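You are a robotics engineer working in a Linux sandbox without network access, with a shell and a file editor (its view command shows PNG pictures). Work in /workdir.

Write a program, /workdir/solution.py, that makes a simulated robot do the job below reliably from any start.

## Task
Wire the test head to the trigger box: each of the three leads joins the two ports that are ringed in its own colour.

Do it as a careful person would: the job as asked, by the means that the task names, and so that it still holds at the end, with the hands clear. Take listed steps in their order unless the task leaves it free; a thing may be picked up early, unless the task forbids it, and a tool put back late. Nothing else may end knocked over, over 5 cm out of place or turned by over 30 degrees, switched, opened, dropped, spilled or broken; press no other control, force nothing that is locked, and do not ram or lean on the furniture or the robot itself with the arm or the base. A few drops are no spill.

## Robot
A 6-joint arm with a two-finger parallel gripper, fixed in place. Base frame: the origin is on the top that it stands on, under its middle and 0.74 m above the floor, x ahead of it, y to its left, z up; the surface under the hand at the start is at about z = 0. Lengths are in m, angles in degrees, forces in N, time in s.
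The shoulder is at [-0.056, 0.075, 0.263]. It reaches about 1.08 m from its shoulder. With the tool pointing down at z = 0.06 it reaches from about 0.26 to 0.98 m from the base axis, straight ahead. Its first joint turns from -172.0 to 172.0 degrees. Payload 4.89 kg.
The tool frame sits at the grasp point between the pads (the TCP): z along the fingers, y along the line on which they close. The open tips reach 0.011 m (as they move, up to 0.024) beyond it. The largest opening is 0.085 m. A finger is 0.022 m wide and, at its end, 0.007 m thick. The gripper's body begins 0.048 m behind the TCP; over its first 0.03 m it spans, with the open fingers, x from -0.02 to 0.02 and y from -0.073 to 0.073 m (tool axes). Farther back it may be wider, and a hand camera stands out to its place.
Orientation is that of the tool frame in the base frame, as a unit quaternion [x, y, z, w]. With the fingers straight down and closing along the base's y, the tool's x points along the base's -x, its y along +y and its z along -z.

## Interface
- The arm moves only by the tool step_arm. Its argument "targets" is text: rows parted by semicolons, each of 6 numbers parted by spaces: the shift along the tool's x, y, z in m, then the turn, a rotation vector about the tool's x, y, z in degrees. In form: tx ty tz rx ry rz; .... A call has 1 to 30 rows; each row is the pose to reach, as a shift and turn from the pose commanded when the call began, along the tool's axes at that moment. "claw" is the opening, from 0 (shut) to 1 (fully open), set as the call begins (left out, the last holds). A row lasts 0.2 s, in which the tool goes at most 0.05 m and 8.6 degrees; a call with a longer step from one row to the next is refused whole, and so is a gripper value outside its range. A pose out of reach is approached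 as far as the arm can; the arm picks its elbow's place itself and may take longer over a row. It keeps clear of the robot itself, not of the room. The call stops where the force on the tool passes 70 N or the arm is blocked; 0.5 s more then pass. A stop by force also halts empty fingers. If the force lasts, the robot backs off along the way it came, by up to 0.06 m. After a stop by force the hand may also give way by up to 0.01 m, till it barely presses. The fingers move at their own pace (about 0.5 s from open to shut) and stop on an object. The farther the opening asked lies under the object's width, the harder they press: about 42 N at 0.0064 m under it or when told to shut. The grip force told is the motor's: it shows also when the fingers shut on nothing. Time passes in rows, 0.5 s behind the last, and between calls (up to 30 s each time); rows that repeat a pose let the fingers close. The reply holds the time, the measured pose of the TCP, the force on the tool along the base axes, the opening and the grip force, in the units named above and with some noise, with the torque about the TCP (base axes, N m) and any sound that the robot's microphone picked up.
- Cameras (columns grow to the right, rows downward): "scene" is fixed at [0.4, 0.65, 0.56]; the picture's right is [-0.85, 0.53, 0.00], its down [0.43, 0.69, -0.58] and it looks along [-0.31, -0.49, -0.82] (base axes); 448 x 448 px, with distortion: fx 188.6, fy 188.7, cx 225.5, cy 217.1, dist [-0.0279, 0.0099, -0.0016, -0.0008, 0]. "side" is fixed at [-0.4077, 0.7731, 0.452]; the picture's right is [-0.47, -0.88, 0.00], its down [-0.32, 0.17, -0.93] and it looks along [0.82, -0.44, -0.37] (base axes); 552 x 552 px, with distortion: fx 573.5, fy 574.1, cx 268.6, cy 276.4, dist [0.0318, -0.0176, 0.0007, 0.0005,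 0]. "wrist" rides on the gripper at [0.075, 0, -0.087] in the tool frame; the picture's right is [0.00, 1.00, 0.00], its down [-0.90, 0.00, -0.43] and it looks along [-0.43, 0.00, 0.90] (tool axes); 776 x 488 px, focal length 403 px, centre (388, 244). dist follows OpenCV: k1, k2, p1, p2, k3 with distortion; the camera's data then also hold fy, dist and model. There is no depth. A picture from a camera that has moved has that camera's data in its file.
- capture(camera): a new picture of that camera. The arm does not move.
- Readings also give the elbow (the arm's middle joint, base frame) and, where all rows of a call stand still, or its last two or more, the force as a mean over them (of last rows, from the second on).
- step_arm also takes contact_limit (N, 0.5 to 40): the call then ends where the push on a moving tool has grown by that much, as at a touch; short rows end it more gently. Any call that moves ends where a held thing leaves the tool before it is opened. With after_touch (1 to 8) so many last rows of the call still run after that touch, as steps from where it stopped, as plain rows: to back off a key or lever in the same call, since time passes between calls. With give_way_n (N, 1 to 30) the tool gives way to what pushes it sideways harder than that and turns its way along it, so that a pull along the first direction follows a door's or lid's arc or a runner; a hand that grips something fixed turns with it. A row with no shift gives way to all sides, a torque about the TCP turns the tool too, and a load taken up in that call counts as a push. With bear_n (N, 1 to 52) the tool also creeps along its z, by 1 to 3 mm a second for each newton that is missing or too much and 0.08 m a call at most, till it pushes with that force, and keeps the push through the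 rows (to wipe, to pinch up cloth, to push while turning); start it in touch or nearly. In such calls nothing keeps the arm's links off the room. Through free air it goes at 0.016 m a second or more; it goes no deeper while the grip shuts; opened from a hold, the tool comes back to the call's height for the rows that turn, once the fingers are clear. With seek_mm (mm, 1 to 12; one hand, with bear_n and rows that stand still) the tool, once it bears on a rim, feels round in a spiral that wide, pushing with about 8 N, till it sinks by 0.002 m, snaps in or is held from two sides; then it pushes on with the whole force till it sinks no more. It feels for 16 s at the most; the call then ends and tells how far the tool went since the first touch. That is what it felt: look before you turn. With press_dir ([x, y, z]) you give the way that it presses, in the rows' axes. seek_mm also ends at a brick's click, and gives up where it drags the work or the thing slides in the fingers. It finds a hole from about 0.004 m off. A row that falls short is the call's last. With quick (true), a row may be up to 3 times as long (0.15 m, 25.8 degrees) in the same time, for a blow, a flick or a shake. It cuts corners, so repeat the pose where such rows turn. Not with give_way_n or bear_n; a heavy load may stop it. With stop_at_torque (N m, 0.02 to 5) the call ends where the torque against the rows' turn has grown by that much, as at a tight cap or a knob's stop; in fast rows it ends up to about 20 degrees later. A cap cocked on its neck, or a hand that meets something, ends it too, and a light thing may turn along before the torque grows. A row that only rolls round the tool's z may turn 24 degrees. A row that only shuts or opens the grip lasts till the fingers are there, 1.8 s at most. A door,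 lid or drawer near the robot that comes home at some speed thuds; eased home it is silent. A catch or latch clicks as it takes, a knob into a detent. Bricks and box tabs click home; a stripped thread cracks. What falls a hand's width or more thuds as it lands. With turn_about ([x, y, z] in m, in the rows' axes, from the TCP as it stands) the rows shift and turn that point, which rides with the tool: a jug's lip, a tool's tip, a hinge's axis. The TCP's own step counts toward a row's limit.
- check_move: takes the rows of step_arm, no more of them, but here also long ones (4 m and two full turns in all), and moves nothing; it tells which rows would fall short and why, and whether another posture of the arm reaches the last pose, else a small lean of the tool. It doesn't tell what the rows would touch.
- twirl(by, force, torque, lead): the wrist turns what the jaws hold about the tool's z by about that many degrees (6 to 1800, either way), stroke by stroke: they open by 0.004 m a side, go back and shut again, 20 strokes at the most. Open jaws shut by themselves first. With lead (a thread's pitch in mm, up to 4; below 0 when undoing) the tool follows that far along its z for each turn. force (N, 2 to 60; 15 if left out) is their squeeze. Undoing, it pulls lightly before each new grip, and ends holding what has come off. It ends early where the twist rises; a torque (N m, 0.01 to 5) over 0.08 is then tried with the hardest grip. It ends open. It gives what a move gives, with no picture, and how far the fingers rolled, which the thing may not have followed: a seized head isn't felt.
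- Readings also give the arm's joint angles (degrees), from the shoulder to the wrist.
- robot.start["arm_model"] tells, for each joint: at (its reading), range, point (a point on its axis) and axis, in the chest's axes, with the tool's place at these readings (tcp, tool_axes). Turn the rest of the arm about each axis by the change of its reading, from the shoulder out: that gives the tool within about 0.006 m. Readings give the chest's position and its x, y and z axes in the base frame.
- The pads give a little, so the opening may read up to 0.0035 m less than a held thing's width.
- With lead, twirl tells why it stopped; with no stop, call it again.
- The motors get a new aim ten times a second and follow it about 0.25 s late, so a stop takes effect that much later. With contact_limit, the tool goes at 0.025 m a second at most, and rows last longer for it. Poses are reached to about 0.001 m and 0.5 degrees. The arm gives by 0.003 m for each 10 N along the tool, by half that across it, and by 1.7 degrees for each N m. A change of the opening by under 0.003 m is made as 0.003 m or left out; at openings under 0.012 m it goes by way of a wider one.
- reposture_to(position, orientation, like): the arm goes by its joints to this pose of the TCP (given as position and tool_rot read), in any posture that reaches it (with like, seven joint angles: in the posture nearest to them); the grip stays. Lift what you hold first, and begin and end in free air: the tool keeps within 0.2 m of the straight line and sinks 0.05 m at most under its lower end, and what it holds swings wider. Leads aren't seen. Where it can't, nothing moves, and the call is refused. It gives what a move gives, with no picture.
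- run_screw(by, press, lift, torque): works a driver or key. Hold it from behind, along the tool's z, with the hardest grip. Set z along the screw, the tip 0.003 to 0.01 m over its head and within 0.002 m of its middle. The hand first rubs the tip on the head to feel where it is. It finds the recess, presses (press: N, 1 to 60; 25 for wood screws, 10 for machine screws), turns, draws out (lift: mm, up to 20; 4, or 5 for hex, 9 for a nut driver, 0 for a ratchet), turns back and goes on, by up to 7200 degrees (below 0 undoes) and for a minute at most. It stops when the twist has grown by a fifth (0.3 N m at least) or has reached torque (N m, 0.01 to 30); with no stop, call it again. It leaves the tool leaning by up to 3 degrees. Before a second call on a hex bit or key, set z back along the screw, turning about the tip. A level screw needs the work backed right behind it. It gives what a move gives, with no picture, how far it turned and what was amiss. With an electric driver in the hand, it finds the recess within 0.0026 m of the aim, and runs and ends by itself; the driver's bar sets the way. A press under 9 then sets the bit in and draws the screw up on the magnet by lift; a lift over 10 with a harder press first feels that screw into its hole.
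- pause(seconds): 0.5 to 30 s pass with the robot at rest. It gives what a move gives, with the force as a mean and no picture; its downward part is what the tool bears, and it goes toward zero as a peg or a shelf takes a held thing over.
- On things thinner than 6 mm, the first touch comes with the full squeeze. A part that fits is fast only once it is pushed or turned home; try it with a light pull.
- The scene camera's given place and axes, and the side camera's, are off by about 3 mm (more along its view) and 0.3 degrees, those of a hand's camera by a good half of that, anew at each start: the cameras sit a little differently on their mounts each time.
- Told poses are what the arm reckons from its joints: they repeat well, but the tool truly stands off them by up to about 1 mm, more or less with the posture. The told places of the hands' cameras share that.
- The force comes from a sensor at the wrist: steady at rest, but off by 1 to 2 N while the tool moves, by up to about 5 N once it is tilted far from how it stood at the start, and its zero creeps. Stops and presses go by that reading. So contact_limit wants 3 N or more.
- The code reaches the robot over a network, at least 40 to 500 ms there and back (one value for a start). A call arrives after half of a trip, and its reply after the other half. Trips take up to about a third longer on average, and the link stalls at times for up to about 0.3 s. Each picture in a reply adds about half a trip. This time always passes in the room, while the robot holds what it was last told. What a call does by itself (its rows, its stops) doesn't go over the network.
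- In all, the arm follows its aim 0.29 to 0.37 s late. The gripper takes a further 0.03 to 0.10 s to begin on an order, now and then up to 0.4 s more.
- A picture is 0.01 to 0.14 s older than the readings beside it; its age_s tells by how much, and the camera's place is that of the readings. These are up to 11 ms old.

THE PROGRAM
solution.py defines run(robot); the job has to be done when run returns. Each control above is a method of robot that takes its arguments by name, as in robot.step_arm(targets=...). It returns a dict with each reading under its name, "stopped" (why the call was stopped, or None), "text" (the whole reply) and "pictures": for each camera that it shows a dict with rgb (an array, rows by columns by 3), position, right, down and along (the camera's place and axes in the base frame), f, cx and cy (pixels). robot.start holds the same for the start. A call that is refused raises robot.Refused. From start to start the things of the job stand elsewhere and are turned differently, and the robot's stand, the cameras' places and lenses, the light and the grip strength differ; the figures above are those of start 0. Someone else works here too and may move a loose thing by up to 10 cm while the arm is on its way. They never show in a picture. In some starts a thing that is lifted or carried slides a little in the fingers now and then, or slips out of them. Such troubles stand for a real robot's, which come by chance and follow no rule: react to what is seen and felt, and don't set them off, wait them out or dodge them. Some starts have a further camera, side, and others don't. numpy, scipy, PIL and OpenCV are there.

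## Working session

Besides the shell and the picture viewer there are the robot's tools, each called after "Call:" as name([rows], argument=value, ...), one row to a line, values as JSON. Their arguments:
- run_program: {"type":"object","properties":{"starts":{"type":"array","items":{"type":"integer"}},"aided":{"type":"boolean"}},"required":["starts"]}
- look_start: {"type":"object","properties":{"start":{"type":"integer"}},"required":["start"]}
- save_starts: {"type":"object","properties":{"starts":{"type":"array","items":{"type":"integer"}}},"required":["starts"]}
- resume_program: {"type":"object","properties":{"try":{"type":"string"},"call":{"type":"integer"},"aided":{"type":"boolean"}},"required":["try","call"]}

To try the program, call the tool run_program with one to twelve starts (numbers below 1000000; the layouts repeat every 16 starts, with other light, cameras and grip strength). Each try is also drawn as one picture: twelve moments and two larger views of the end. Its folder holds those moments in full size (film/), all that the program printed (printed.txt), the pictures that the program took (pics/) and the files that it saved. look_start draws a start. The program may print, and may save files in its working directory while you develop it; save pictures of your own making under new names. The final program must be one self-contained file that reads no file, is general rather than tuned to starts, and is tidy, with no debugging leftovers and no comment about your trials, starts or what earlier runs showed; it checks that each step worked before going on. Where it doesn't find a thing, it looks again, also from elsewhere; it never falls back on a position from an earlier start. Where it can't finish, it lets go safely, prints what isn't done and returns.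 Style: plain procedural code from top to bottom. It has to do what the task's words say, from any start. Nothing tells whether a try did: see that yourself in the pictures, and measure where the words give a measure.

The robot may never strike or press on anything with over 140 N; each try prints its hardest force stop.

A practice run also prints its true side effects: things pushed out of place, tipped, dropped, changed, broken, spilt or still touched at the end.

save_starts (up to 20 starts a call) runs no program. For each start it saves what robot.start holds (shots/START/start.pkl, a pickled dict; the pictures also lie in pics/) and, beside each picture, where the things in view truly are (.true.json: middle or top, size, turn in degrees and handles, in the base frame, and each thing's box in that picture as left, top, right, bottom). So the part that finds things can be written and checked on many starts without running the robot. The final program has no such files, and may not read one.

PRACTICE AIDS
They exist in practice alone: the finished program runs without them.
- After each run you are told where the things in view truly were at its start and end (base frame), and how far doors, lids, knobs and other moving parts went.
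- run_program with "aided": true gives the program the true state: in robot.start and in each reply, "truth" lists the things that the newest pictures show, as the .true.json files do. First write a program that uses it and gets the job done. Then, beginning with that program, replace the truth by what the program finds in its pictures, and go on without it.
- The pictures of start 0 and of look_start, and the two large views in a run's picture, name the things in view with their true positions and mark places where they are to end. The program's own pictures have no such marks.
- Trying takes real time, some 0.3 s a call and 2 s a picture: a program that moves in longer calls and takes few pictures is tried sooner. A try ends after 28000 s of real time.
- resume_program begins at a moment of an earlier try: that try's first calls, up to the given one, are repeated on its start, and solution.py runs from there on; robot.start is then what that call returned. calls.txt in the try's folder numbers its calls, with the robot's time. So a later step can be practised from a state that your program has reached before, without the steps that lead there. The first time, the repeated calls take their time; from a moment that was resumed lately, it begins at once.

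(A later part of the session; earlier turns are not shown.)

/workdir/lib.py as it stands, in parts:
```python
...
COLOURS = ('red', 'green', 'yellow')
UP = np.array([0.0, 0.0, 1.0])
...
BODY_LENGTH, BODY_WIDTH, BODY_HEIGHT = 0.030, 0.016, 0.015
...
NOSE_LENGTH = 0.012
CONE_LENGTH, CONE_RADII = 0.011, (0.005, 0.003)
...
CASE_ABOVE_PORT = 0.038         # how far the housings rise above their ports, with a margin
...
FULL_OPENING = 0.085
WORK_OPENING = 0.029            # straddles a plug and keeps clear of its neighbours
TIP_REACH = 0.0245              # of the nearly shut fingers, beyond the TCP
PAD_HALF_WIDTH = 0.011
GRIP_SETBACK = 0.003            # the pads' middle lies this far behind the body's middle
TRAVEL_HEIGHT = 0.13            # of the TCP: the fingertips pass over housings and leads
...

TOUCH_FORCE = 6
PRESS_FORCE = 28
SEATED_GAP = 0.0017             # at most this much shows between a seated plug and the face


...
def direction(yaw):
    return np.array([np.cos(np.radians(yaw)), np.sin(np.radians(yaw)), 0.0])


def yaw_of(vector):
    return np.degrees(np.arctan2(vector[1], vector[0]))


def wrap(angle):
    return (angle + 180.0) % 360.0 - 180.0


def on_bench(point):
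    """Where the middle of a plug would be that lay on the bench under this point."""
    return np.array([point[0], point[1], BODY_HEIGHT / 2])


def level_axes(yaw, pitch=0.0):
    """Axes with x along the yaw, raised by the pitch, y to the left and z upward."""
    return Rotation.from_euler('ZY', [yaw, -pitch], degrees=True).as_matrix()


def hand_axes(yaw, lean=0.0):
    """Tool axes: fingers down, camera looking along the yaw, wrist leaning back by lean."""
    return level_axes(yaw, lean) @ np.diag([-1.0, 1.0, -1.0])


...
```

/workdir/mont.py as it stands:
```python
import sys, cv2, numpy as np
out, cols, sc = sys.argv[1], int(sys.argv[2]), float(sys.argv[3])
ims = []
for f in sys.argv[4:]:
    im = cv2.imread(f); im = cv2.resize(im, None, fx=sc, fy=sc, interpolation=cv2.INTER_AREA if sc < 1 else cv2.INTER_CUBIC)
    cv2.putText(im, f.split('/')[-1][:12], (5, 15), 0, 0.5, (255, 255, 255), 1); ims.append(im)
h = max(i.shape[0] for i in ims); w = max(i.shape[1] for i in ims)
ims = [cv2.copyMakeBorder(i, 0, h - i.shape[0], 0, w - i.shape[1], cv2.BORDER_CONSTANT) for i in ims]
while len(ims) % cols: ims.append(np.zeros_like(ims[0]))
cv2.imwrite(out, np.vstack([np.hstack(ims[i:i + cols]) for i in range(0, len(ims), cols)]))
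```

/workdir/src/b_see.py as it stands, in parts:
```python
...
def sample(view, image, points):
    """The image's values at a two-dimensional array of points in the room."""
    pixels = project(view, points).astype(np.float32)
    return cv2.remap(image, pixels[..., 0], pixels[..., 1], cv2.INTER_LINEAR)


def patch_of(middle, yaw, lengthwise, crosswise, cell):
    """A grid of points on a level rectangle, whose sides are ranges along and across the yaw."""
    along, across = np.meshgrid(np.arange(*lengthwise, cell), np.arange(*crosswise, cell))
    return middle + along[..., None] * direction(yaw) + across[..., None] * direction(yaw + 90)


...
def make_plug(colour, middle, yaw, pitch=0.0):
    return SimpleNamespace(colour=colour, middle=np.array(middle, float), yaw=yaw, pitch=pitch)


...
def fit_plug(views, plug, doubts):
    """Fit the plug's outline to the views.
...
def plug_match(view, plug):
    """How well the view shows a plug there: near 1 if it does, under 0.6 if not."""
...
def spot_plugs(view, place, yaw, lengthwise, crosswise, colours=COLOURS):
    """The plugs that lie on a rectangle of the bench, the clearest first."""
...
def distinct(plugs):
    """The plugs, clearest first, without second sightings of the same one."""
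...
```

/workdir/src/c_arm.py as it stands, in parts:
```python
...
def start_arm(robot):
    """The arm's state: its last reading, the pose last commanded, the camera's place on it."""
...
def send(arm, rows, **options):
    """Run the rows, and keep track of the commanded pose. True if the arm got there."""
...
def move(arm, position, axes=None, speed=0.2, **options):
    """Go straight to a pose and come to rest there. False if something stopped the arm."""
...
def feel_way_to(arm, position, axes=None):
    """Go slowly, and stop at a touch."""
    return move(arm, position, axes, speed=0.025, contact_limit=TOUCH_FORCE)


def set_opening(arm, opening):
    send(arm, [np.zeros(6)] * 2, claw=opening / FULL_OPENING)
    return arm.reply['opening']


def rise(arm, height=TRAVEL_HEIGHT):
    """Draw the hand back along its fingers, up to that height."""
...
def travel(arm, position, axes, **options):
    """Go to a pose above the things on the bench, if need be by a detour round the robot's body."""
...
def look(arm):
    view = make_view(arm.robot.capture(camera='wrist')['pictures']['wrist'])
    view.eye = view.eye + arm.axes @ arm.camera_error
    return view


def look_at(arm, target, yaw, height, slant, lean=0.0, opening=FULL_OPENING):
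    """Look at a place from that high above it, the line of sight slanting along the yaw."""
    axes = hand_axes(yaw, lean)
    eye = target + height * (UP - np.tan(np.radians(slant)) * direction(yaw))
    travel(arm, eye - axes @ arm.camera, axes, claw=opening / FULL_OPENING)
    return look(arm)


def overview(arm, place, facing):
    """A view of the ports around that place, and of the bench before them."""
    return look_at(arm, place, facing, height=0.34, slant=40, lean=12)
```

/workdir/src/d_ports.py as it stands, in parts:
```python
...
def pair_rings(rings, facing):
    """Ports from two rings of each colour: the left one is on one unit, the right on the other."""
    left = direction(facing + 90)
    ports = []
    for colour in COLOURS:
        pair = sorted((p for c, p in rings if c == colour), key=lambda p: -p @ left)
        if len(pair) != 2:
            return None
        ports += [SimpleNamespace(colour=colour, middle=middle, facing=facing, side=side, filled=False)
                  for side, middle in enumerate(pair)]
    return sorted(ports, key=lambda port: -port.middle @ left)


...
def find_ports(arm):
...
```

```bash
cd /workdir && python - <<'EOF'
s=open('src/a_head.py').read()
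s=s.replace('''TOUCH_FORCE = 6
PRESS_FORCE = 28
SEATED_GAP = 0.0017             # at most this much shows between a seated plug and the face
''','''
# Heights of the fingertips over a plug's underside.
DEEP_GRIP = 0.0015
SHALLOW_GRIP = 0.006            # passes over a cord that lies beside the plug
HOVER = 0.017

# Plugging in.
SEAT = 0.0143                   # a seated plug's middle stands this far before its ring
SEAT_TOLERANCE = 0.002
STANDOFF = 0.04                 # from its seat, where a held plug is looked at
TOUCH_FORCE = 6
PRESS_FORCE = 28
TRIES_PER_PORT = 6
''').replace('body\n\n\n# Heights','body\n\n# Heights')
open('src/a_head.py','w').write(s)
EOF
cat > src/e_choose.py <<'EOF'
# ---------------------------------------------------------------- choosing the next plug

def before(port, points):
    """How far points lie before a port, to its left and above it."""
    local = (points - port.middle) @ level_axes(port.facing)
    return -local[..., 0], local[..., 1], local[..., 2]


def survey(arm, ports):
    """The plugs that are still loose, looked for from several places if need be."""
    wanted = [port.colour for port in ports if not port.filled]
    middle, facing = np.mean([port.middle for port in ports], axis=0), ports[0].facing
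    found = {colour: [] for colour in wanted}
    for shift, turn, lean in ((0, 0, 10), (-0.1, 0, -10), (0.15, 0, -10), (0, 30, 5), (0, -30, 5)):
        missing = [colour for colour in found if len(found[colour]) < wanted.count(colour)]
        if missing:
            view = overview(arm, middle + shift * direction(facing + 90), facing + turn, lean)
            for plug in spot_plugs(view, middle, facing, (-0.42, -0.02), (-0.45, 0.45), missing):
                found[plug.colour] = distinct(found[plug.colour] + [plug])
    return [plug for colour in found for plug in found[colour][:wanted.count(colour)]]


def pair_up(plugs, ports):
    """(plug, port) for each loose plug: a lead's left end goes to its left port."""
    pairs = []
    for colour in COLOURS:
        ends = [plug for plug in plugs if plug.colour == colour]
        free = [port for port in ports if port.colour == colour and not port.filled]
        options = [list(zip(ends, order)) for order in itertools.permutations(free)]
        pairs += min(options, key=lambda option: sum(
            before(port, plug.middle)[1] ** 2 for plug, port in option))
    return [(plug, port) for plug, port in pairs if port.tries < TRIES_PER_PORT]


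def hindrance(plug, port, other):
    """How much this plug and its cord, once in the port, would be in the way of taking another."""
    out = -direction(port.facing)
    bend = port.middle + 0.1 * out
    tail = plug.middle - 0.15 * direction(plug.yaw)
    tail = tail + out * max(0, 0.22 - before(port, tail)[0])
    cord = np.r_[np.linspace(port.middle, bend, 20), np.linspace(bend, tail, 30)]
    gap = np.linalg.norm((cord - other.middle)[:, :2], axis=1).min()
    ahead, aside, _ = before(port, other.middle)
    covered = np.clip((0.035 - gap) / 0.02, 0, 1) * (2 if ahead > 0.11 else 1)
    cramped = np.clip((0.09 - ahead) / 0.03, 0, 1) * np.clip((0.07 - abs(aside)) / 0.03, 0, 1)
    return covered + 2 * cramped


def choose(pairs):
    """The first pair of the order in which the leads hinder each other least."""
    costs = np.array([[hindrance(plug, port, other) + 1.5 * max(port.tries - 1, 0)
                       for other, _ in pairs] for plug, port in pairs])
    best = min(itertools.permutations(range(len(pairs))),
               key=lambda order: sum(costs[pair] for pair in itertools.combinations(order, 2)))
    return pairs[best[0]]


EOF
cat > src/f_take.py <<'EOF'
# ---------------------------------------------------------------- taking a plug

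def hand_shape():
    """Points that fill the hand at its working opening, in the tool's axes."""
    heights = np.arange(0, 0.15, 0.005)
    levels = (0, 0.02, 0.05, 0.085, 0.11)
    thick = np.interp(heights, levels, (0.011, 0.014, 0.02, 0.02, 0.04))
    wide = np.interp(heights, levels, (0.023, 0.029, 0.047, 0.068, 0.068))
    return np.array([(x * t, y * w, TIP_REACH - h) for h, t, w in zip(heights, thick, wide)
                     for x in (-1, 0, 1) for y in np.linspace(-1, 1, 15)])


HAND_SHAPE = hand_shape()


def clearance(position, axes, ports):
    """How far the hand at this pose stays off the housings and the plugs that stand in them."""
    points = position + HAND_SHAPE @ axes.T
    gaps = []
    for port in ports:
        ahead, aside, above = before(port, points)
        gaps.append(np.maximum(ahead, above - CASE_ABOVE_PORT))
        if port.filled:
            gaps.append(np.maximum(ahead - BODY_LENGTH - CONE_LENGTH,
                                   np.hypot(aside, above) - BODY_WIDTH / 2))
    return np.min(gaps)


def grasp_pose(plug, lean, tip_height):
    """The pose with the pads beside the plug's body, their lowest corner at that height on it."""
    axes = hand_axes(plug.yaw, lean)
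    pads = plug.middle - GRIP_SETBACK * direction(plug.yaw) + 0.002 * UP
    tip_z = plug.middle[2] - BODY_HEIGHT / 2 + tip_height + PAD_HALF_WIDTH * np.sin(np.radians(lean))
    return pads + axes[:, 2] * ((tip_z - pads[2]) / axes[2, 2] - TIP_REACH), axes


def choose_lean(plug, ports):
    """The least lean with which the hand has room at the plug; None if it has none."""
    room = {lean: clearance(*grasp_pose(plug, lean, DEEP_GRIP), ports) for lean in (0, 10, 20, 30)}
    lean = max(room, key=lambda lean: min(room[lean], 0.006))
    return lean if room[lean] > -0.003 else None


def find_again(view, plug):
    """The plug as this view shows it, at or near where it was; None if it isn't there."""
    fitted = fit_plug([view], plug, (0.005, 0.005, 0.0001, 10, 0.2))
    if plug_match(view, fitted) > 0.75:
        return fitted
    near = spot_plugs(view, plug.middle, plug.yaw, (-0.04, 0.04), (-0.04, 0.04), [plug.colour])
    return near[0] if near else fitted if plug_match(view, fitted) > 0.6 else None


def way_in(view, plug, lean, ports):
    """None if no cord lies where the fingers go. Else the shift to the nearest free spot.

    Shut fingers that come down there, move over the plug and open, push the cord aside.
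    """
    grid = patch_of(plug.middle + 0.005 * UP, plug.yaw, (-0.055, 0.07), (-0.07, 0.07), 0.001)
    along, across, _ = np.moveaxis((grid - plug.middle) @ level_axes(plug.yaw), 2, 0)
    itself = (abs(across) < 0.0115) & (along < 0.032)
    clutter = sample(view, view.others[plug.colour], grid) > 0.4
    clutter |= (sample(view, view.cover[plug.colour], grid) > 0.4) & ~itself
    along = along + GRIP_SETBACK
    if not clutter[(abs(along) < 0.015) & (abs(across) < 0.026)].any():
        return None
    taken = cv2.dilate(clutter.astype(np.uint8), np.ones((23, 29)))
    cost = np.hypot(1.5 * along, across) + 0.5 * np.maximum(-along, 0) + taken
    hover, axes = grasp_pose(plug, lean, HOVER)
    room = min(clearance(hover, axes, ports), 0.004)
    for cell in np.argsort(cost, axis=None)[:6000:5]:
        shift = level_axes(plug.yaw) @ [along.flat[cell], across.flat[cell], 0]
        if clearance(hover + shift, axes, ports) > room - 0.001:
            return shift
    return np.zeros(3)


def come_down_to(arm, position, axes, opening):
    """Bring the hand to a pose along its fingers, the last part slowly."""
    def at_height(height):
        return position + axes[:, 2] * (height - position[2]) / axes[2, 2]

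    return (travel(arm, at_height(TRAVEL_HEIGHT), axes, claw=opening / FULL_OPENING)
            and move(arm, at_height(max(position[2], 0.09)), speed=0.1)
            and feel_way_to(arm, position))


def straddle(arm, plug, ports):
    """Bring the open fingers just over a plug. Gives the plug as last seen and how to grip it."""
    view = look_at(arm, plug.middle, plug.yaw, height=0.21, slant=10, opening=WORK_OPENING)
    plug = find_again(view, plug)
    lean = plug and choose_lean(plug, ports)
    if lean is None:
        return None
    hover, axes = grasp_pose(plug, lean, HOVER)
    shift = way_in(view, plug, lean, ports)
    if shift is None:
        come_down_to(arm, hover, axes, WORK_OPENING)
    elif come_down_to(arm, hover + shift, axes, 0.0):
        feel_way_to(arm, hover)
        set_opening(arm, WORK_OPENING)
    if np.linalg.norm(arm.position - hover) > 0.006:
        return None
    seen = find_again(look(arm), plug)
    if not seen or np.linalg.norm(seen.middle - plug.middle) > 0.012 or abs(wrap(seen.yaw - plug.yaw)) > 20:
        return None
    if np.linalg.norm(seen.middle - plug.middle) > 0.002 or abs(wrap(seen.yaw - plug.yaw)) > 5:
        feel_way_to(arm, *grasp_pose(seen, lean, HOVER))
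    return seen, lean, DEEP_GRIP if shift is None else SHALLOW_GRIP


def holds_plug(arm):
    return BODY_WIDTH - 0.004 < arm.reply['opening'] < BODY_WIDTH + 0.002


def grasp(arm, plug, lean, tip_height):
    """Go down on the plug and shut the fingers. Gives where it sits in the hand, or None."""
    position, axes = grasp_pose(plug, lean, tip_height)
    feel_way_to(arm, position, axes)
    if arm.position[2] > grasp_pose(plug, lean, SHALLOW_GRIP + 0.002)[0][2]:
        return None
    set_opening(arm, 0.0)
    if not holds_plug(arm):
        set_opening(arm, WORK_OPENING)
        return None
    grip = SimpleNamespace(colour=plug.colour, lean=lean, bias=np.zeros(3),
                           offset=(plug.middle - arm.position) @ arm.axes * [1, 0, 1])
    grip.bias = slide_seen(arm, grip)
    return grip


def held_plug(arm, grip):
    """The plug where it should be in the fingers."""
    nose = arm.axes @ hand_axes(0, grip.lean)[0]
    return make_plug(grip.colour, arm.position + arm.axes @ grip.offset,
                     yaw_of(nose), np.degrees(np.arcsin(nose[2])))


def slide_seen(arm, grip):
    """How far the plug seems to have slid in the fingers: forward, upward and in pitch."""
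    expected = held_plug(arm, grip)
    view = look(arm)
    seen = fit_plug([view], expected, (0.004, 0.001, 0.002, 0.5, 4))
    forward, _, upward = (seen.middle - expected.middle) @ level_axes(expected.yaw)
    grip.match = plug_match(view, seen)
    return np.array([forward, upward, seen.pitch - expected.pitch]) - grip.bias


EOF
cat > src/g_plug.py <<'EOF'
# ---------------------------------------------------------------- plugging in

def seat_of(port):
    return port.middle - SEAT * direction(port.facing)


def pose_before(port, grip, distance):
    """The pose that holds the plug level, that far before its seat in the port."""
    axes = hand_axes(port.facing, grip.lean)
    return seat_of(port) - distance * direction(port.facing) - axes @ grip.offset, axes


def carry(arm, grip, port, ports):
    """Lift the plug and bring it before its port, over any plugs and cords that stand between."""
    ahead, aside, above = before(port, held_plug(arm, grip).middle)
    lanes = [before(port, other.middle)[1] for other in ports if other.filled]
    crossing = any(min(aside, 0) - 0.025 < lane < max(aside, 0) + 0.025 for lane in lanes)
    extra = 0.03 * UP * crossing
    back = -direction(port.facing) * max(0.07 - ahead, 0)
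    goal, axes = pose_before(port, grip, STANDOFF)
    start = arm.aim
    return (feel_way_to(arm, start + back + 0.012 * UP)
            and move(arm, start + back - above * UP + extra, speed=0.05)
            and move(arm, goal + extra, axes, speed=0.08)
            and (not crossing or feel_way_to(arm, goal)))


def press_home(arm, grip, port):
    """Feel the held plug into its port and press. True if it went all the way."""
    if not feel_way_to(arm, *pose_before(port, grip, NOSE_LENGTH + 0.004)):
        return False
    way = direction(port.facing)
    send(arm, [np.zeros(6)] * 2, bear_n=PRESS_FORCE, seek_mm=5,
         press_dir=[float(value) for value in way @ arm.aim_axes])
    short = (pose_before(port, grip, 0)[0] - arm.position) @ way
    return short < (0.004 if 'snap' in arm.reply.get('heard', '') else 0.001)


def lay_down(arm, grip, port, ports, others):
    """Put the held plug on a free spot of the bench near its port, and let go."""
    if holds_plug(arm):
        spots = patch_of(on_bench(port.middle), port.facing, (-0.14, -0.07), (-0.06, 0.061), 0.01)
        spots = spots.reshape(-1, 3)
        room = [np.full(len(spots), 0.05)]
        room += [np.linalg.norm(spots - other.middle, axis=1) - 0.015 for other in others]
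        room += [abs(before(other, spots)[1]) for other in ports if other.filled]
        spot = spots[np.argmax(np.min(room, axis=0) - 0.1 * np.linalg.norm(spots - port.middle, axis=1))]
        ahead = before(port, held_plug(arm, grip).middle)[0]
        move(arm, arm.aim - direction(port.facing) * max(0.06 - ahead, 0), speed=0.05)
        axes = hand_axes(port.facing, grip.lean)
        goal = spot - axes @ grip.offset
        move(arm, np.r_[goal[:2], max(arm.aim[2], goal[2] + 0.02)], axes, speed=0.08)
        feel_way_to(arm, goal)
    set_opening(arm, WORK_OPENING)


def plug_in(arm, plug, port, ports, others):
    """One try at bringing a loose plug home in its port. It ends with the fingers open."""
    hold = straddle(arm, plug, ports)
    grip = hold and grasp(arm, *hold)
    if not grip:
        return False
    if carry(arm, grip, port, ports) and holds_plug(arm):
        slide = slide_seen(arm, grip)
        if press_home(arm, grip, port):
            set_opening(arm, WORK_OPENING)
            return True
    lay_down(arm, grip, port, ports, others)
    return False


def check_ports(arm, ports):
    """Look down on both units, and note which ports have their plug all the way in."""
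    for side in (0, 1):
        row = [port for port in ports if port.side == side]
        middle = np.mean([seat_of(port) for port in row], axis=0)
        view = look_at(arm, middle, row[0].facing, height=0.17, slant=15)
        for port in row:
            seen = fit_plug([view], make_plug(port.colour, seat_of(port), port.facing),
                            (0.004, 0.001, 0.0002, 2, 0.5))
            port.gap = before(port, seen.middle)[0] - SEAT
            port.match = plug_match(view, seen)
            port.filled = port.match > 0.6 and port.gap < SEAT_TOLERANCE


def wire_up(arm, ports):
    """Plug in until a look at the ports shows all six plugs home, or no try is left."""
    while True:
        pairs = pair_up(survey(arm, ports), ports)
        if pairs:
            plug, port = choose(pairs)
            port.tries += 1
            port.filled = plug_in(arm, plug, port, ports, [p for p, _ in pairs if p is not plug])
            continue
        believed = [port.filled for port in ports]
        check_ports(arm, ports)
        if believed == [port.filled for port in ports]:
            return


def run(robot):
    arm = start_arm(robot)
    ports = find_ports(arm)
    if ports:
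        wire_up(arm, ports)
    rise(arm, 0.2)
    if not ports:
        print('Not done: the six ports were not found, and no lead is plugged in.')
    for port in ports or []:
        if not port.filled:
            print(f'Not done: the {port.colour} lead is not home in the {UNITS[port.side]}.')
EOF
sed -i "s/^COLOURS = .*/&\nUNITS = ('left unit', 'right unit')/" src/a_head.py
sed -i 's/def overview(arm, place, facing):/def overview(arm, place, facing, lean=12):/; s/height=0.34, slant=40, lean=12)/height=0.34, slant=40, lean=lean)/' src/c_arm.py
python - <<'EOF'
s=open('/workdir/src/d_ports.py').read()
s=s.replace('''        ports += [SimpleNamespace(colour=colour, middle=middle, facing=facing, side=side, filled=False)
                  for side, middle in enumerate(pair)]''','''        ports += [SimpleNamespace(colour=colour, middle=middle, facing=facing, side=side,
                                  filled=False, tries=0) for side, middle in enumerate(pair)]''')
open('/workdir/src/d_ports.py','w').write(s)
EOF
cat > src/dev_log.py <<'EOF'


# ======================= development logging (not part of the final program)
import time as _time
np.set_printoptions(precision=1, suppress=True, linewidth=200)
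_S = SimpleNamespace(truth=[], n=0, t=0, t0=_time.time(), pic=0)
_run = run

def _true(p):
    c = [t for t in _S.truth if t['name'] == p.colour + ' plug']
    if not c: return ''
    t = min(c, key=lambda t: np.linalg.norm(t['centre'] - p.middle))
    ty = t['yaw'] + 90
    tm = np.array(t['centre']) + direction(ty) * (0.001 if p.colour == 'red' else -0.0005)
    return f" | err {(p.middle - tm) @ level_axes(ty) * 1000} yaw {wrap(p.yaw - ty):.1f} tilt {t.get('tilt')}"

def _show(x):
    if isinstance(x, SimpleNamespace) and hasattr(x, 'pitch'):
        return f'<{x.colour} {x.middle * 1000} {x.yaw:.0f}{_true(x)}>'
    if isinstance(x, SimpleNamespace) and hasattr(x, 'side'): return f'[{x.colour}{x.side}]'
    if isinstance(x, SimpleNamespace) and hasattr(x, 'offset'):
        return f'grip(lean {x.lean} offset {x.offset * 1000} bias {x.bias * [1000, 1000, 1]})'
    if isinstance(x, (list, tuple)): return ' '.join(_show(y) for y in x)
    if isinstance(x, np.ndarray): return str(x * 1000)
    return str(x)

def _log(*a): print(f'#{_S.n} t={_S.t:.0f} r={_time.time() - _S.t0:.0f}', *a)

def _wrap(name, after=None):
    f = globals()[name]
    def g(*a, **k):
        r = f(*a, **k)
        _log(name, after(r, *a) if after else _show(r))
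        return r
    globals()[name] = g

for _n in ('choose', 'find_again', 'choose_lean', 'way_in', 'grasp', 'carry', 'lay_down', 'plug_in'): _wrap(_n)
_wrap('survey', lambda r, *a: ' '.join(f'{p.colour[0]}{p.middle[:2] * 1000}{p.yaw:.0f},{p.match:.2f}' for p in r))
_wrap('find_ports', lambda r, arm: f'{arm.camera_error * 1000} ' + ' '.join(f'{p.middle * 1000}' for p in r or []))
_wrap('slide_seen', lambda r, arm, grip, *a: f"{r * [1000, 1000, 1]} match {grip.match:.2f} open {arm.reply['opening']} F {arm.reply['finger_force']} pic {_S.pic}" + _true(held_plug(arm, grip)))
_wrap('press_home', lambda r, arm, grip, port: f"{r} off {(arm.position - pose_before(port, grip, 0)[0]) @ level_axes(port.facing) * 1000} F {arm.reply['wrist_force']}")
_wrap('check_ports', lambda r, arm, ports: ' '.join(f'{p.colour[0]}{p.side}:{p.gap * 1000:.1f},{p.match:.2f}' for p in ports))

def run(robot):
    class Spy:
        start = robot.start
        Refused = robot.Refused
        def __getattr__(self, name):
            def call(**k):
                r = getattr(robot, name)(**k)
                _S.n += 1
                _S.t = r.get('t', _S.t)
                if name == 'capture': _S.pic += 1; _S.truth = r.get('truth') or []
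                if name != 'capture' and (r.get('stopped') or r.get('heard') or 'short' in r['text'] or 'bear_n' in k):
                    skip = ('t:', 'tool_rot', 'joint', 'elbow', 'chest', 'moment')
                    _log('   ', name, ' | '.join(l for l in r['text'].split('\n') if not l.startswith(skip))[:420])
                return r
            return call
    _run(Spy())
    _log('end')
EOF
cat > build.sh <<'EOF'
#!/bin/sh
cd /workdir
cat src/a_head.py src/b_see.py src/c_arm.py src/d_ports.py src/e_choose.py src/f_take.py src/g_plug.py > lib.py
if [ "$1" = final ]; then cp lib.py solution.py; else cat lib.py src/dev_log.py > solution.py; fi
python -c "import solution"
EOF
chmod +x build.sh; ./build.sh
```

```text
(no output)
```

Call:
run_program(starts=[32], aided=true)

```text
start 32: the program ran to its end; ended at 525 s after 305 calls; force stops 0; side effects: none; picture: runs/011_start32/film.png
truly, at the start (base frame, m): red lead middle [0.172, 0.489, 0.003]; red plug middle [0.302, 0.702, 0.008], turned -86.0 degrees; red plug middle [0.328, 0.293, 0.008], turned -89.0 degrees; green lead middle [0.168, 0.471, 0.006]; green plug middle [0.243, 0.656, 0.008], turned -74.0 degrees; green plug middle [0.323, 0.35, 0.008], turned -75.0 degrees; yellow lead middle [0.224, 0.544, 0.003]; yellow plug middle [0.338, 0.634, 0.008], turned -103.0 degrees; yellow plug middle [0.288, 0.418, 0.008], turned -103.0 degrees; lens plate middle [0.228, 0.155, 0.009], turned -90.0 degrees; cracked filter middle [0.153, 0.155, 0.009], turned -90.0 degrees
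truly, at the end (base frame, m): red lead middle [0.224, 0.471, 0.018]; red plug middle [0.382, 0.615, 0.05], turned -90.0 degrees; red plug middle [0.383, 0.315, 0.05], turned -90.0 degrees; green lead middle [0.242, 0.521, 0.013]; green plug middle [0.384, 0.695, 0.05], turned -90.0 degrees; green plug middle [0.322, 0.344, 0.008], turned -96.0 degrees; yellow lead middle [0.249, 0.46, 0.019]; yellow plug middle [0.384, 0.535, 0.05], turned -90.0 degrees; yellow plug middle [0.3, 0.362, 0.008], turned -90.0 degrees; grating plate middle [0.303, 0.155, 0.009], turned -90.0 degrees; lens plate middle [0.228, 0.155, 0.009], turned -90.0 degrees; projector leaflet middle [0.467, 0.015, 0.133], turned -90.0 degrees; cracked filter middle [0.153, 0.155, 0.009], turned -90.0 degrees; rod thumb nut middle [0.303, 0.045, 0.008], turned 90.0 degrees; rod thumb nut middle [0.303, -0.015, 0.008], turned 90.0 degrees
n <yellow [298.  360.6   7.5] -0 | err [-0.5 -1.4 -0.5] yaw -0.2 tilt 90>
#256 t=442 r=1162 choose_lean 0
#256 t=442 r=1162 way_in [0. 3. 0.]
#263 t=451 r=1179 find_again <yellow [297.8 360.9   7.5] -0 | err [-0.7 -1.1 -0.5] yaw -0.1 tilt 90>
#264 t=454 r=1182     step_arm position: [0.2947, 0.3608, 0.0388] | wrist_force: [-0.6, -0.8, 1.9] | opening: 0.0293 | finger_force: 0.1 | stopped in row 3: the force on the tool changed by as much as was asked; the commanded pose now lies on the row's line, as far along as the tool got
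#264 t=454 r=1182 grasp None
#264 t=454 r=1182 plug_in False
#268 t=458 r=1204 survey g[321.3 342.6]352,0.95 y[297.9 359.5]-0,0.97
#268 t=458 r=1204 choose <green [321.3 342.6   7.5] 352 | err [-0.  -1.5 -0.5] yaw -1.6 tilt 90> [green1]
#271 t=467 r=1221 find_again <green [320.6 343.6   7.5] 354 | err [-0.8 -0.6 -0.5] yaw 0.2 tilt 90>
#271 t=467 r=1221 choose_lean 0
#271 t=467 r=1221 way_in [-0.5 -5.   0. ]
#278 t=476 r=1242 find_again <green [320.7 343.8   7.5] 354 | err [-0.7 -0.3 -0.5] yaw -0.1 tilt 90>
#279 t=479 r=1246     step_arm position: [0.3181, 0.3441, 0.0386] | wrist_force: [0.1, -0.7, 1.4] | opening: 0.0288 | finger_force: 0.0 | stopped in row 3: the force on the tool changed by as much as was asked; the commanded pose now lies on the row's line, as far along as the tool got
#279 t=479 r=1246 grasp None
#279 t=479 r=1246 plug_in False
#283 t=483 r=1262 survey g[321.4 342.3]352,0.94 y[298.2 359.3]-1,0.96
#283 t=483 r=1262 choose <yellow [298.2 359.3   7.5] -1 | err [-0.3 -2.7 -0.5] yaw -0.8 tilt 90> [yellow1]
#286 t=492 r=1283 find_again <yellow [297.9 360.7   7.5] 0 | err [-0.6 -1.3 -0.5] yaw 0.0 tilt 90>
#286 t=492 r=1283 choose_lean 0
#286 t=492 r=1283 way_in [-0.  3.  0.]
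#293 t=502 r=1304 find_again <yellow [298.1 361.1   7.5] 0 | err [-0.4 -0.9 -0.5] yaw 0.0 tilt 90>
#294 t=504 r=1308     step_arm position: [0.2946, 0.3609, 0.0386] | wrist_force: [0.1, -0.1, 1.8] | opening: 0.0288 | finger_force: 0.1 | stopped in row 3: the force on the tool changed by as much as was asked; the commanded pose now lies on the row's line, as far along as the tool got
#294 t=504 r=1308 grasp None
#294 t=504 r=1308 plug_in False
#298 t=509 r=1322 survey g[321.3 342.4]352,0.96 y[297.9 359.4]-0,0.96
#304 t=521 r=1357 check_ports g0:-4.2,0.71 r0:-5.1,0.69 y0:-4.6,0.66 g1:-0.6,-0.10 y1:-0.4,-0.19 r1:-3.5,0.72
Not done: the green lead is not home in the right unit.
Not done: the yellow lead is not home in the right unit.
#305 t=525 r=1361 end
```

```bash
cd /workdir && sed 's/; the commanded pose now lies.*//' runs/011_start32/printed.txt | cut -c1-420 | head -110
```

```text
#23 t=31 r=144 find_ports [ 2.6  0.1 -2.1] [398.7 694.6  50. ] [398.7 614.8  49.7] [398.4 534.9  50.1] [399.2 424.6  49.5] [399.1 369.8  49.8] [399.2 314.6  49.6]
#27 t=35 r=166 survey g[242. 655.]17,0.96 g[322.6 348.3]14,0.96 r[302.5 700.9]5,0.99 r[329.5 291.2]-0,0.99 y[337.  634.2]348,0.99 y[286.5 418. ]346,0.98
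#27 t=35 r=166 choose <yellow [337.  634.2   7.5] 348 | err [-0.5 -0.1 -0.5] yaw 0.6 tilt 90> [yellow0]
#30 t=45 r=189 find_again <yellow [337.  634.5   7.5] 347 | err [-0.6  0.2 -0.5] yaw 0.4 tilt 90>
#30 t=45 r=189 choose_lean 0
#30 t=45 r=189 way_in None
#35 t=52 r=206 find_again <yellow [336.8 634.7   7.5] 347 | err [-0.8  0.4 -0.5] yaw 0.2 tilt 90>
#38 t=56 r=221 slide_seen [-0.5  0.9 -3.5] match 0.98 open 0.0161 F 23.5 pic 15 | err [-0.8  0.5 -0.5] yaw 0.1 tilt 90
#38 t=56 r=221 grasp grip(lean 0 offset [-3.3 -0.  19.1] bias [-0.5  0.9 -3.5])
#41 t=64 r=240 carry True
#42 t=64 r=245 slide_seen [ 0.5 -0.7  0.9] match 0.98 open 0.0161 F 23.5 pic 16 | err [-0.3  0.8 -0.4] yaw -0.2 tilt 90
#44 t=73 r=272     step_arm position: [0.3846, 0.5349, 0.0698] | wrist_force: [-2.8, 0.6, 0.5] | mean force: [-13.38, 0.12, 1.37] | opening: 0.0161 | finger_force: 24.0 | the tool went since the first touch: [0.0135, 0.0001, 0.0005] | heard: snap | stopped in row 2: it sank and bears again, or is held from two sides; the commanded pose is now the measured one
#44 t=73 r=272 press_home True off [ 3.8 -0.   0.6] F [-2.8, 0.6, 0.5]
#45 t=74 r=276 plug_in True
#49 t=78 r=294 survey g[241.8 654.8]17,0.95 g[322.8 347.7]13,0.90 r[329.4 291. ]-0,0.99 r[302.3 700.7]4,0.99 y[295.8 359.4]4,0.97
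#49 t=78 r=294 choose <green [241.8 654.8   7.5] 17 | err [-1.  -0.8 -0.5] yaw 1.1 tilt 90> [green0]
#52 t=87 r=308 find_again <green [241.7 655.1   7.5] 17 | err [-1.  -0.5 -0.5] yaw 0.6 tilt 90>
#52 t=87 r=308 choose_lean 0
#52 t=87 r=308 way_in None
#57 t=94 r=322 find_again <green [241.5 655.2   7.5] 16 | err [-1.1 -0.4 -0.5] yaw 0.4 tilt 90>
#60 t=98 r=335 slide_seen [ 0.3 -0.3 -1.7] match 0.96 open 0.0161 F 24.3 pic 20 | err [-1.1  0.1 -0.5] yaw -0.8 tilt 90
#60 t=98 r=335 grasp grip(lean 0 offset [-3.  -0.  17.9] bias [ 0.3 -0.3 -1.7])
#63 t=105 r=355 carry True
#64 t=105 r=360 slide_seen [ 0.6  0.2 -1.5] match 0.96 open 0.0161 F 23.0 pic 21 | err [-0.9  0.1 -0.4] yaw -0.1 tilt 90
#66 t=114 r=386     step_arm position: [0.3826, 0.6953, 0.068] | wrist_force: [-1.7, 0.4, -0.6] | mean force: [-10.62, -0.12, 1.39] | opening: 0.0161 | finger_force: 23.5 | the tool went since the first touch: [0.0116, 0.0, 0.0] | heard: snap | stopped in row 2: it sank and bears again, or is held from two sides; the commanded pose is now the measured one
#66 t=114 r=386 press_home True off [1.1 0.7 0. ] F [-1.7, 0.4, -0.6]
#67 t=115 r=389 plug_in True
#71 t=120 r=408 survey r[329.4 291. ]-0,0.99 r[302.2 700.8]5,0.96 g[322.6 344. ]354,0.94 y[296.5 360.1]1,0.97
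#71 t=120 r=408 choose <red [302.2 700.8   7.5] 5 | err [-0.9 -1.3 -0.5] yaw 1.0 tilt 90> [red0]
#74 t=131 r=432 find_again <red [302.3 701.3   7.5] 4 | err [-0.8 -0.7 -0.5] yaw -0.0 tilt 90>
#74 t=131 r=432 choose_lean 0
#74 t=131 r=432 way_in [ 0. -0.  0.]
#81 t=140 r=460 find_again <red [302.1 701.5   7.5] 4 | err [-0.9 -0.5 -0.5] yaw -0.0 tilt 90>
#84 t=144 r=482 slide_seen [-0.1  1.  -4.7] match 0.98 open 0.0161 F 24.0 pic 25 | err [-0.9 -0.1 -0.5] yaw -0.1 tilt 90
#84 t=144 r=482 grasp grip(lean 0 offset [-2.6 -0.  23. ] bias [-0.1  1.  -4.7])
#88 t=154 r=514 carry True
#89 t=154 r=527 slide_seen [ 0.9 -0.5  2.1] match 0.98 open 0.0161 F 23.8 pic 26 | err [-0.7 -0.1 -0.2] yaw 0.1 tilt 90
#91 t=164 r=557     step_arm position: [0.3844, 0.6147, 0.0735] | wrist_force: [-1.2, 0.8, -0.1] | mean force: [-11.54, 0.84, 1.59] | opening: 0.0161 | finger_force: 24.2 | the tool went since the first touch: [0.0108, -0.0001, 0.0006] | heard: snap | stopped in row 2: it sank and bears again, or is held from two sides; the commanded pose is now the measured one
#91 t=164 r=557 press_home True off [ 2.6 -0.1  0.8] F [-1.2, 0.8, -0.1]
#92 t=166 r=560 plug_in True
#96 t=170 r=582 survey g[321.6 342.9]353,0.95 y[297.7 359.6]-0,0.97 r[329.4 291.1]0,0.99
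#96 t=170 r=582 choose <green [321.6 342.9   7.5] 353 | err [ 0.3 -1.2 -0.5] yaw -1.4 tilt 90> [green1]
#99 t=179 r=598 find_again <green [320.7 343.9   7.5] 354 | err [-0.8 -0.2 -0.5] yaw 0.4 tilt 90>
#99 t=179 r=598 choose_lean 0
#99 t=179 r=598 way_in [-0.5 -5.   0. ]
#106 t=188 r=615 find_again <green [320.8 344.2   7.5] 354 | err [-0.7  0.  -0.5] yaw 0.4 tilt 90>
#107 t=191 r=618     step_arm position: [0.3175, 0.3449, 0.0387] | wrist_force: [-0.2, -0.7, 1.3] | opening: 0.0288 | finger_force: 0.1 | stopped in row 3: the force on the tool changed by as much as was asked
#107 t=191 r=618 grasp None
#107 t=191 r=618 plug_in False
#111 t=195 r=634 survey g[321.8 342.5]352,0.94 y[297.6 359.5]-0,0.97 r[329.5 291.1]-0,0.99
#111 t=195 r=634 choose <green [321.8 342.5   7.5] 352 | err [ 0.5 -1.5 -0.5] yaw -1.7 tilt 90> [green1]
#114 t=205 r=650 find_again <green [320.8 344.    7.5] 354 | err [-0.7 -0.1 -0.5] yaw 0.4 tilt 90>
#114 t=205 r=650 choose_lean 0
#114 t=205 r=650 way_in [-0.5 -5.   0. ]
#121 t=215 r=668 find_again <green [320.8 344.1   7.5] 354 | err [-0.7  0.  -0.5] yaw 0.2 tilt 90>
#122 t=217 r=670     step_arm position: [0.3176, 0.3443, 0.0387] | wrist_force: [-0.4, -0.6, 1.8] | opening: 0.0288 | finger_force: 0.1 | stopped in row 3: the force on the tool changed by as much as was asked
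#122 t=217 r=670 grasp None
#122 t=217 r=670 plug_in False
#126 t=222 r=689 survey g[321.6 342.7]352,0.95 y[297.6 359.5]0,0.96 r[329.3 291. ]0,0.98
#126 t=222 r=689 choose <red [329.3 291.    7.5] 0 | err [ 0.2 -2.  -0.5] yaw -0.8 tilt 90> [red1]
#129 t=231 r=703 find_again <red [328.7 291.9   7.5] 1 | err [-0.3 -1.1 -0.5] yaw 0.0 tilt 90>
#129 t=231 r=703 choose_lean 0
#129 t=231 r=703 way_in None
#134 t=239 r=713 find_again <red [328.7 292.3   7.5] 1 | err [-0.3 -0.7 -0.5] yaw 0.3 tilt 90>
#137 t=243 r=722 slide_seen [-0.3  0.4 -2.6] match 0.98 open 0.0161 F 23.7 pic 36 | err [-0.3 -0.3 -0.5] yaw 0.1 tilt 91
#137 t=243 r=722 grasp grip(lean 0 offset [-2.7  0.  18.2] bias [-0.3  0.4 -2.6])
#140 t=249 r=736 carry True
#141 t=249 r=743 slide_seen [ 0.1  0.  -0.1] match 0.98 open 0.0161 F 23.2 pic 37 | err [-0.3 -0.4 -0.3] yaw -0.0 tilt 91
#143 t=262 r=774     step_arm position: [0.384, 0.3144, 0.0683] | wrist_force: [-2.0, 0.7, 0.4] | mean force: [-9.9, 0.77, 0.59] | opening: 0.0161 | finger_force: 22.9 | the tool went since the first touch: [0.0106, -0.0005, 0.0005] | heard: snap | stopped in row 2: it sank and bears again, or is held from two sides; the commanded pose is now the measured one
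#143 t=262 r=774 press_home True off [ 1.8 -0.2  0.5] F [-2.0, 0.7, 0.4]
#144 t=263 r=777 plug_in True
#148 t=268 r=794 survey g[321.5 342.7]353,0.95 y[297.6 359.4]-0,0.97
#148 t=268 r=794 choose <yellow [297.6 359.4   7.5] -0 | err [-1.  -2.6 -0.5] yaw -1.2 tilt 90> [yellow1]
#151 t=276 r=808 find_again <yellow [297.6 360.7   7.5] 0 | err [-1.  -1.3 -0.5] yaw -0.7 tilt 90>
#151 t=276 r=808 choose_lean 0
#151 t=276 r=808 way_in [-0.  3.  0.]
#158 t=286 r=822 find_again <yellow [297.4 361.1   7.5] 0 | err [-1.1 -0.8 -0.5] yaw -0.7 tilt 90>
#159 t=288 r=825     step_arm position: [0.294, 0.3609, 0.0371] | wrist_force: [-0.3, 0.0, 1.2] | opening: 0.0288 | finger_force: 0.2 | stopped in row 4: the force on the tool changed by as much as was asked
#159 t=288 r=825 grasp None
#159 t=288 r=825 plug_in False
#163 t=293 r=842 survey g[321.6 342.5]353,0.95 y[297.9 359.5]-0,0.96
#163 t=293 r=842 choose <yellow [297.9 359.5   7.5] -0 | err [-0.6 -2.5 -0.5] yaw -0.4 tilt 90> [yellow1]
#166 t=301 r=854 find_again <yellow [297.7 360.8   7.5] 0 | err [-0.8 -1.2 -0.5] yaw 0.1 tilt 90>
#166 t=301 r=854 choose_lean 0
#166 t=301 r=854 way_in [-0.  3.  0.]
#173 t=311 r=870 find_again <yellow [297.8 361.    7.5] 0 | err [-0.7 -1.  -0.5] yaw 0.1 tilt 90>
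#174 t=313 r=873     step_arm position: [0.2947, 0.361, 0.0387] | wrist_force: [0.0, 0.1, 1.3] | opening: 0.0288 | finger_force: 0.1 | stopped in row 3: the force on the tool changed by as much as was asked
#174 t=313 r=873 grasp None
#174 t=313 r=873 plug_in False
#178 t=318 r=887 survey g[321.7 342.8]353,0.95 y[297.8 359.5]-0,0.97
#178 t=318 r=887 choose <green [321.7 342.8   7.5] 353 | err [ 0.3 -1.3 -0.5] yaw -1.2 tilt 90> [green1]
#181 t=325 r=896 find_again <green [321.  343.8   7.5] 354 | err [-0.5 -0.3 -0.5] yaw 0.4 tilt 90>
#181 t=325 r=896 choose_lean 0
#181 t=325 r=896 way_in [ 1.5 -5.2  0. ]
#188 t=335 r=910 find_again <green [320.7 343.9   7.5] 354 | err [-0.7 -0.2 -0.5] yaw 0.1 tilt 90>
#189 t=338 r=914     step_arm position: [0.3179, 0.3442, 0.0387] | wrist_force: [-0.4, -1.3, 1.6] | opening: 0.0288 | finger_force: 0.0 | stopped in row 3: the force on the tool changed by as much as was asked
#189 t=338 r=914 grasp None
#189 t=338 r=914 plug_in False
#193 t=342 r=929 survey g[321.5 342.4]353,0.94 y[298.  359.3]-1,0.97
#193 t=342 r=929 choose <yellow [298.  359.3   7.5] -1 | err [-0.5 -2.7 -0.5] yaw -0.5 tilt 90> [yellow1]
#196 t=349 r=941 find_again <yellow [297.9 360.8   7.5] 0 | err [-0.6 -1.2 -0.5] yaw 0.3 tilt 90>
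#196 t=349 r=941 choose_lean 0
#196 t=349 r=941 way_in [-0.  3.  0.]
#203 t=359 r=953 find_again <yellow [297.7 361.    7.5] 0 | err [-0.8 -1.  -0.5] yaw 0.1 tilt 90>
#204 t=361 r=955     step_arm position: [0.2951, 0.3608, 0.0386] | wrist_force: [-0.3, -0.2, 1.5] | opening: 0.0288 | finger_force: 0.0 | stopped in row 3: the force on the tool changed by as much as was asked
#204 t=361 r=955 grasp None
#204 t=361 r=955 plug_in False
#208 t=365 r=965 survey g[321.6 342.7]353,0.95 y[298.1 359.4]-0,0.97
#208 t=365 r=965 choose <green [321.6 342.7   7.5] 353 | err [ 0.2 -1.4 -0.5] yaw -1.4 tilt 90> [green1]
#211 t=372 r=971 find_again <green [320.6 343.7   7.5] 354 | err [-0.9 -0.4 -0.5] yaw 0.3 tilt 90>
```

View /workdir/runs/011_start32/film.png

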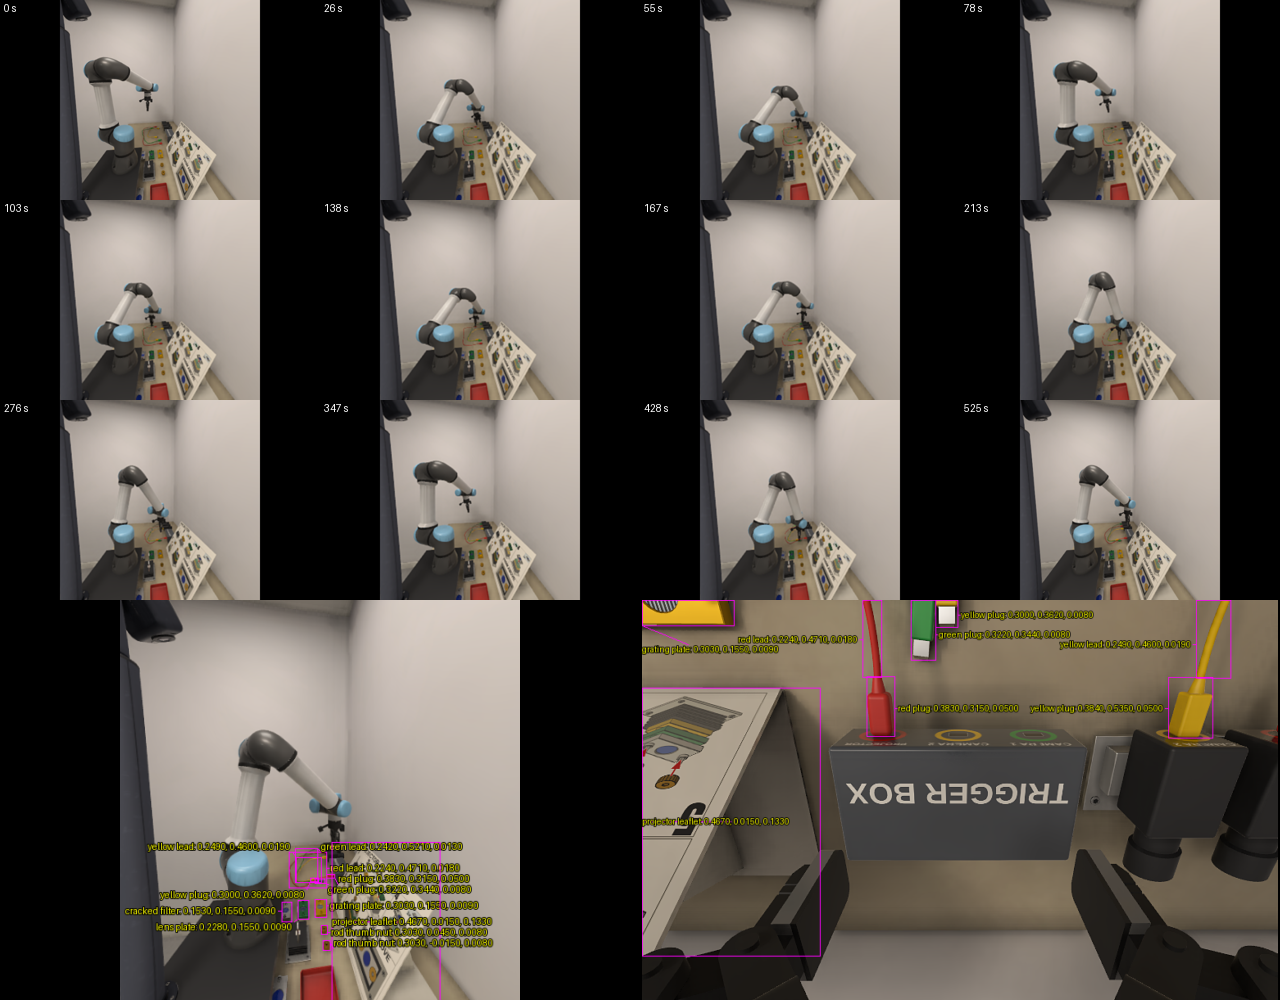

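```bash
cd /workdir && ls runs/011_start32/pics/*wrist.png | wc -l; F=($(ls runs/011_start32/pics/*wrist.png)); python mont.py v/a.png 2 0.9 ${F[12]} ${F[17]} ${F[23]} ${F[24]} ${F[28]} ${F[29]}; echo ${F[@]:0:40}
```

```text
71
runs/011_start32/pics/000_wrist.png runs/011_start32/pics/004_wrist.png runs/011_start32/pics/006_wrist.png runs/011_start32/pics/009_wrist.png runs/011_start32/pics/011_wrist.png runs/011_start32/pics/013_wrist.png runs/011_start32/pics/016_wrist.png runs/011_start32/pics/018_wrist.png runs/011_start32/pics/020_wrist.png runs/011_start32/pics/023_wrist.png runs/011_start32/pics/025_wrist.png runs/011_start32/pics/028_wrist.png runs/011_start32/pics/032_wrist.png runs/011_start32/pics/036_wrist.png runs/011_start32/pics/042_wrist.png runs/011_start32/pics/046_wrist.png runs/011_start32/pics/051_wrist.png runs/011_start32/pics/061_wrist.png runs/011_start32/pics/065_wrist.png runs/011_start32/pics/071_wrist.png runs/011_start32/pics/075_wrist.png runs/011_start32/pics/080_wrist.png runs/011_start32/pics/089_wrist.png runs/011_start32/pics/093_wrist.png runs/011_start32/pics/101_wrist.png runs/011_start32/pics/104_wrist.png runs/011_start32/pics/110_wrist.png runs/011_start32/pics/119_wrist.png runs/011_start32/pics/123_wrist.png runs/011_start32/pics/131_wrist.png runs/011_start32/pics/136_wrist.png runs/011_start32/pics/140_wrist.png runs/011_start32/pics/148_wrist.png runs/011_start32/pics/153_wrist.png runs/011_start32/pics/157_wrist.png runs/011_start32/pics/162_wrist.png runs/011_start32/pics/166_wrist.png runs/011_start32/pics/170_wrist.png runs/011_start32/pics/178_wrist.png runs/011_start32/pics/182_wrist.png
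```

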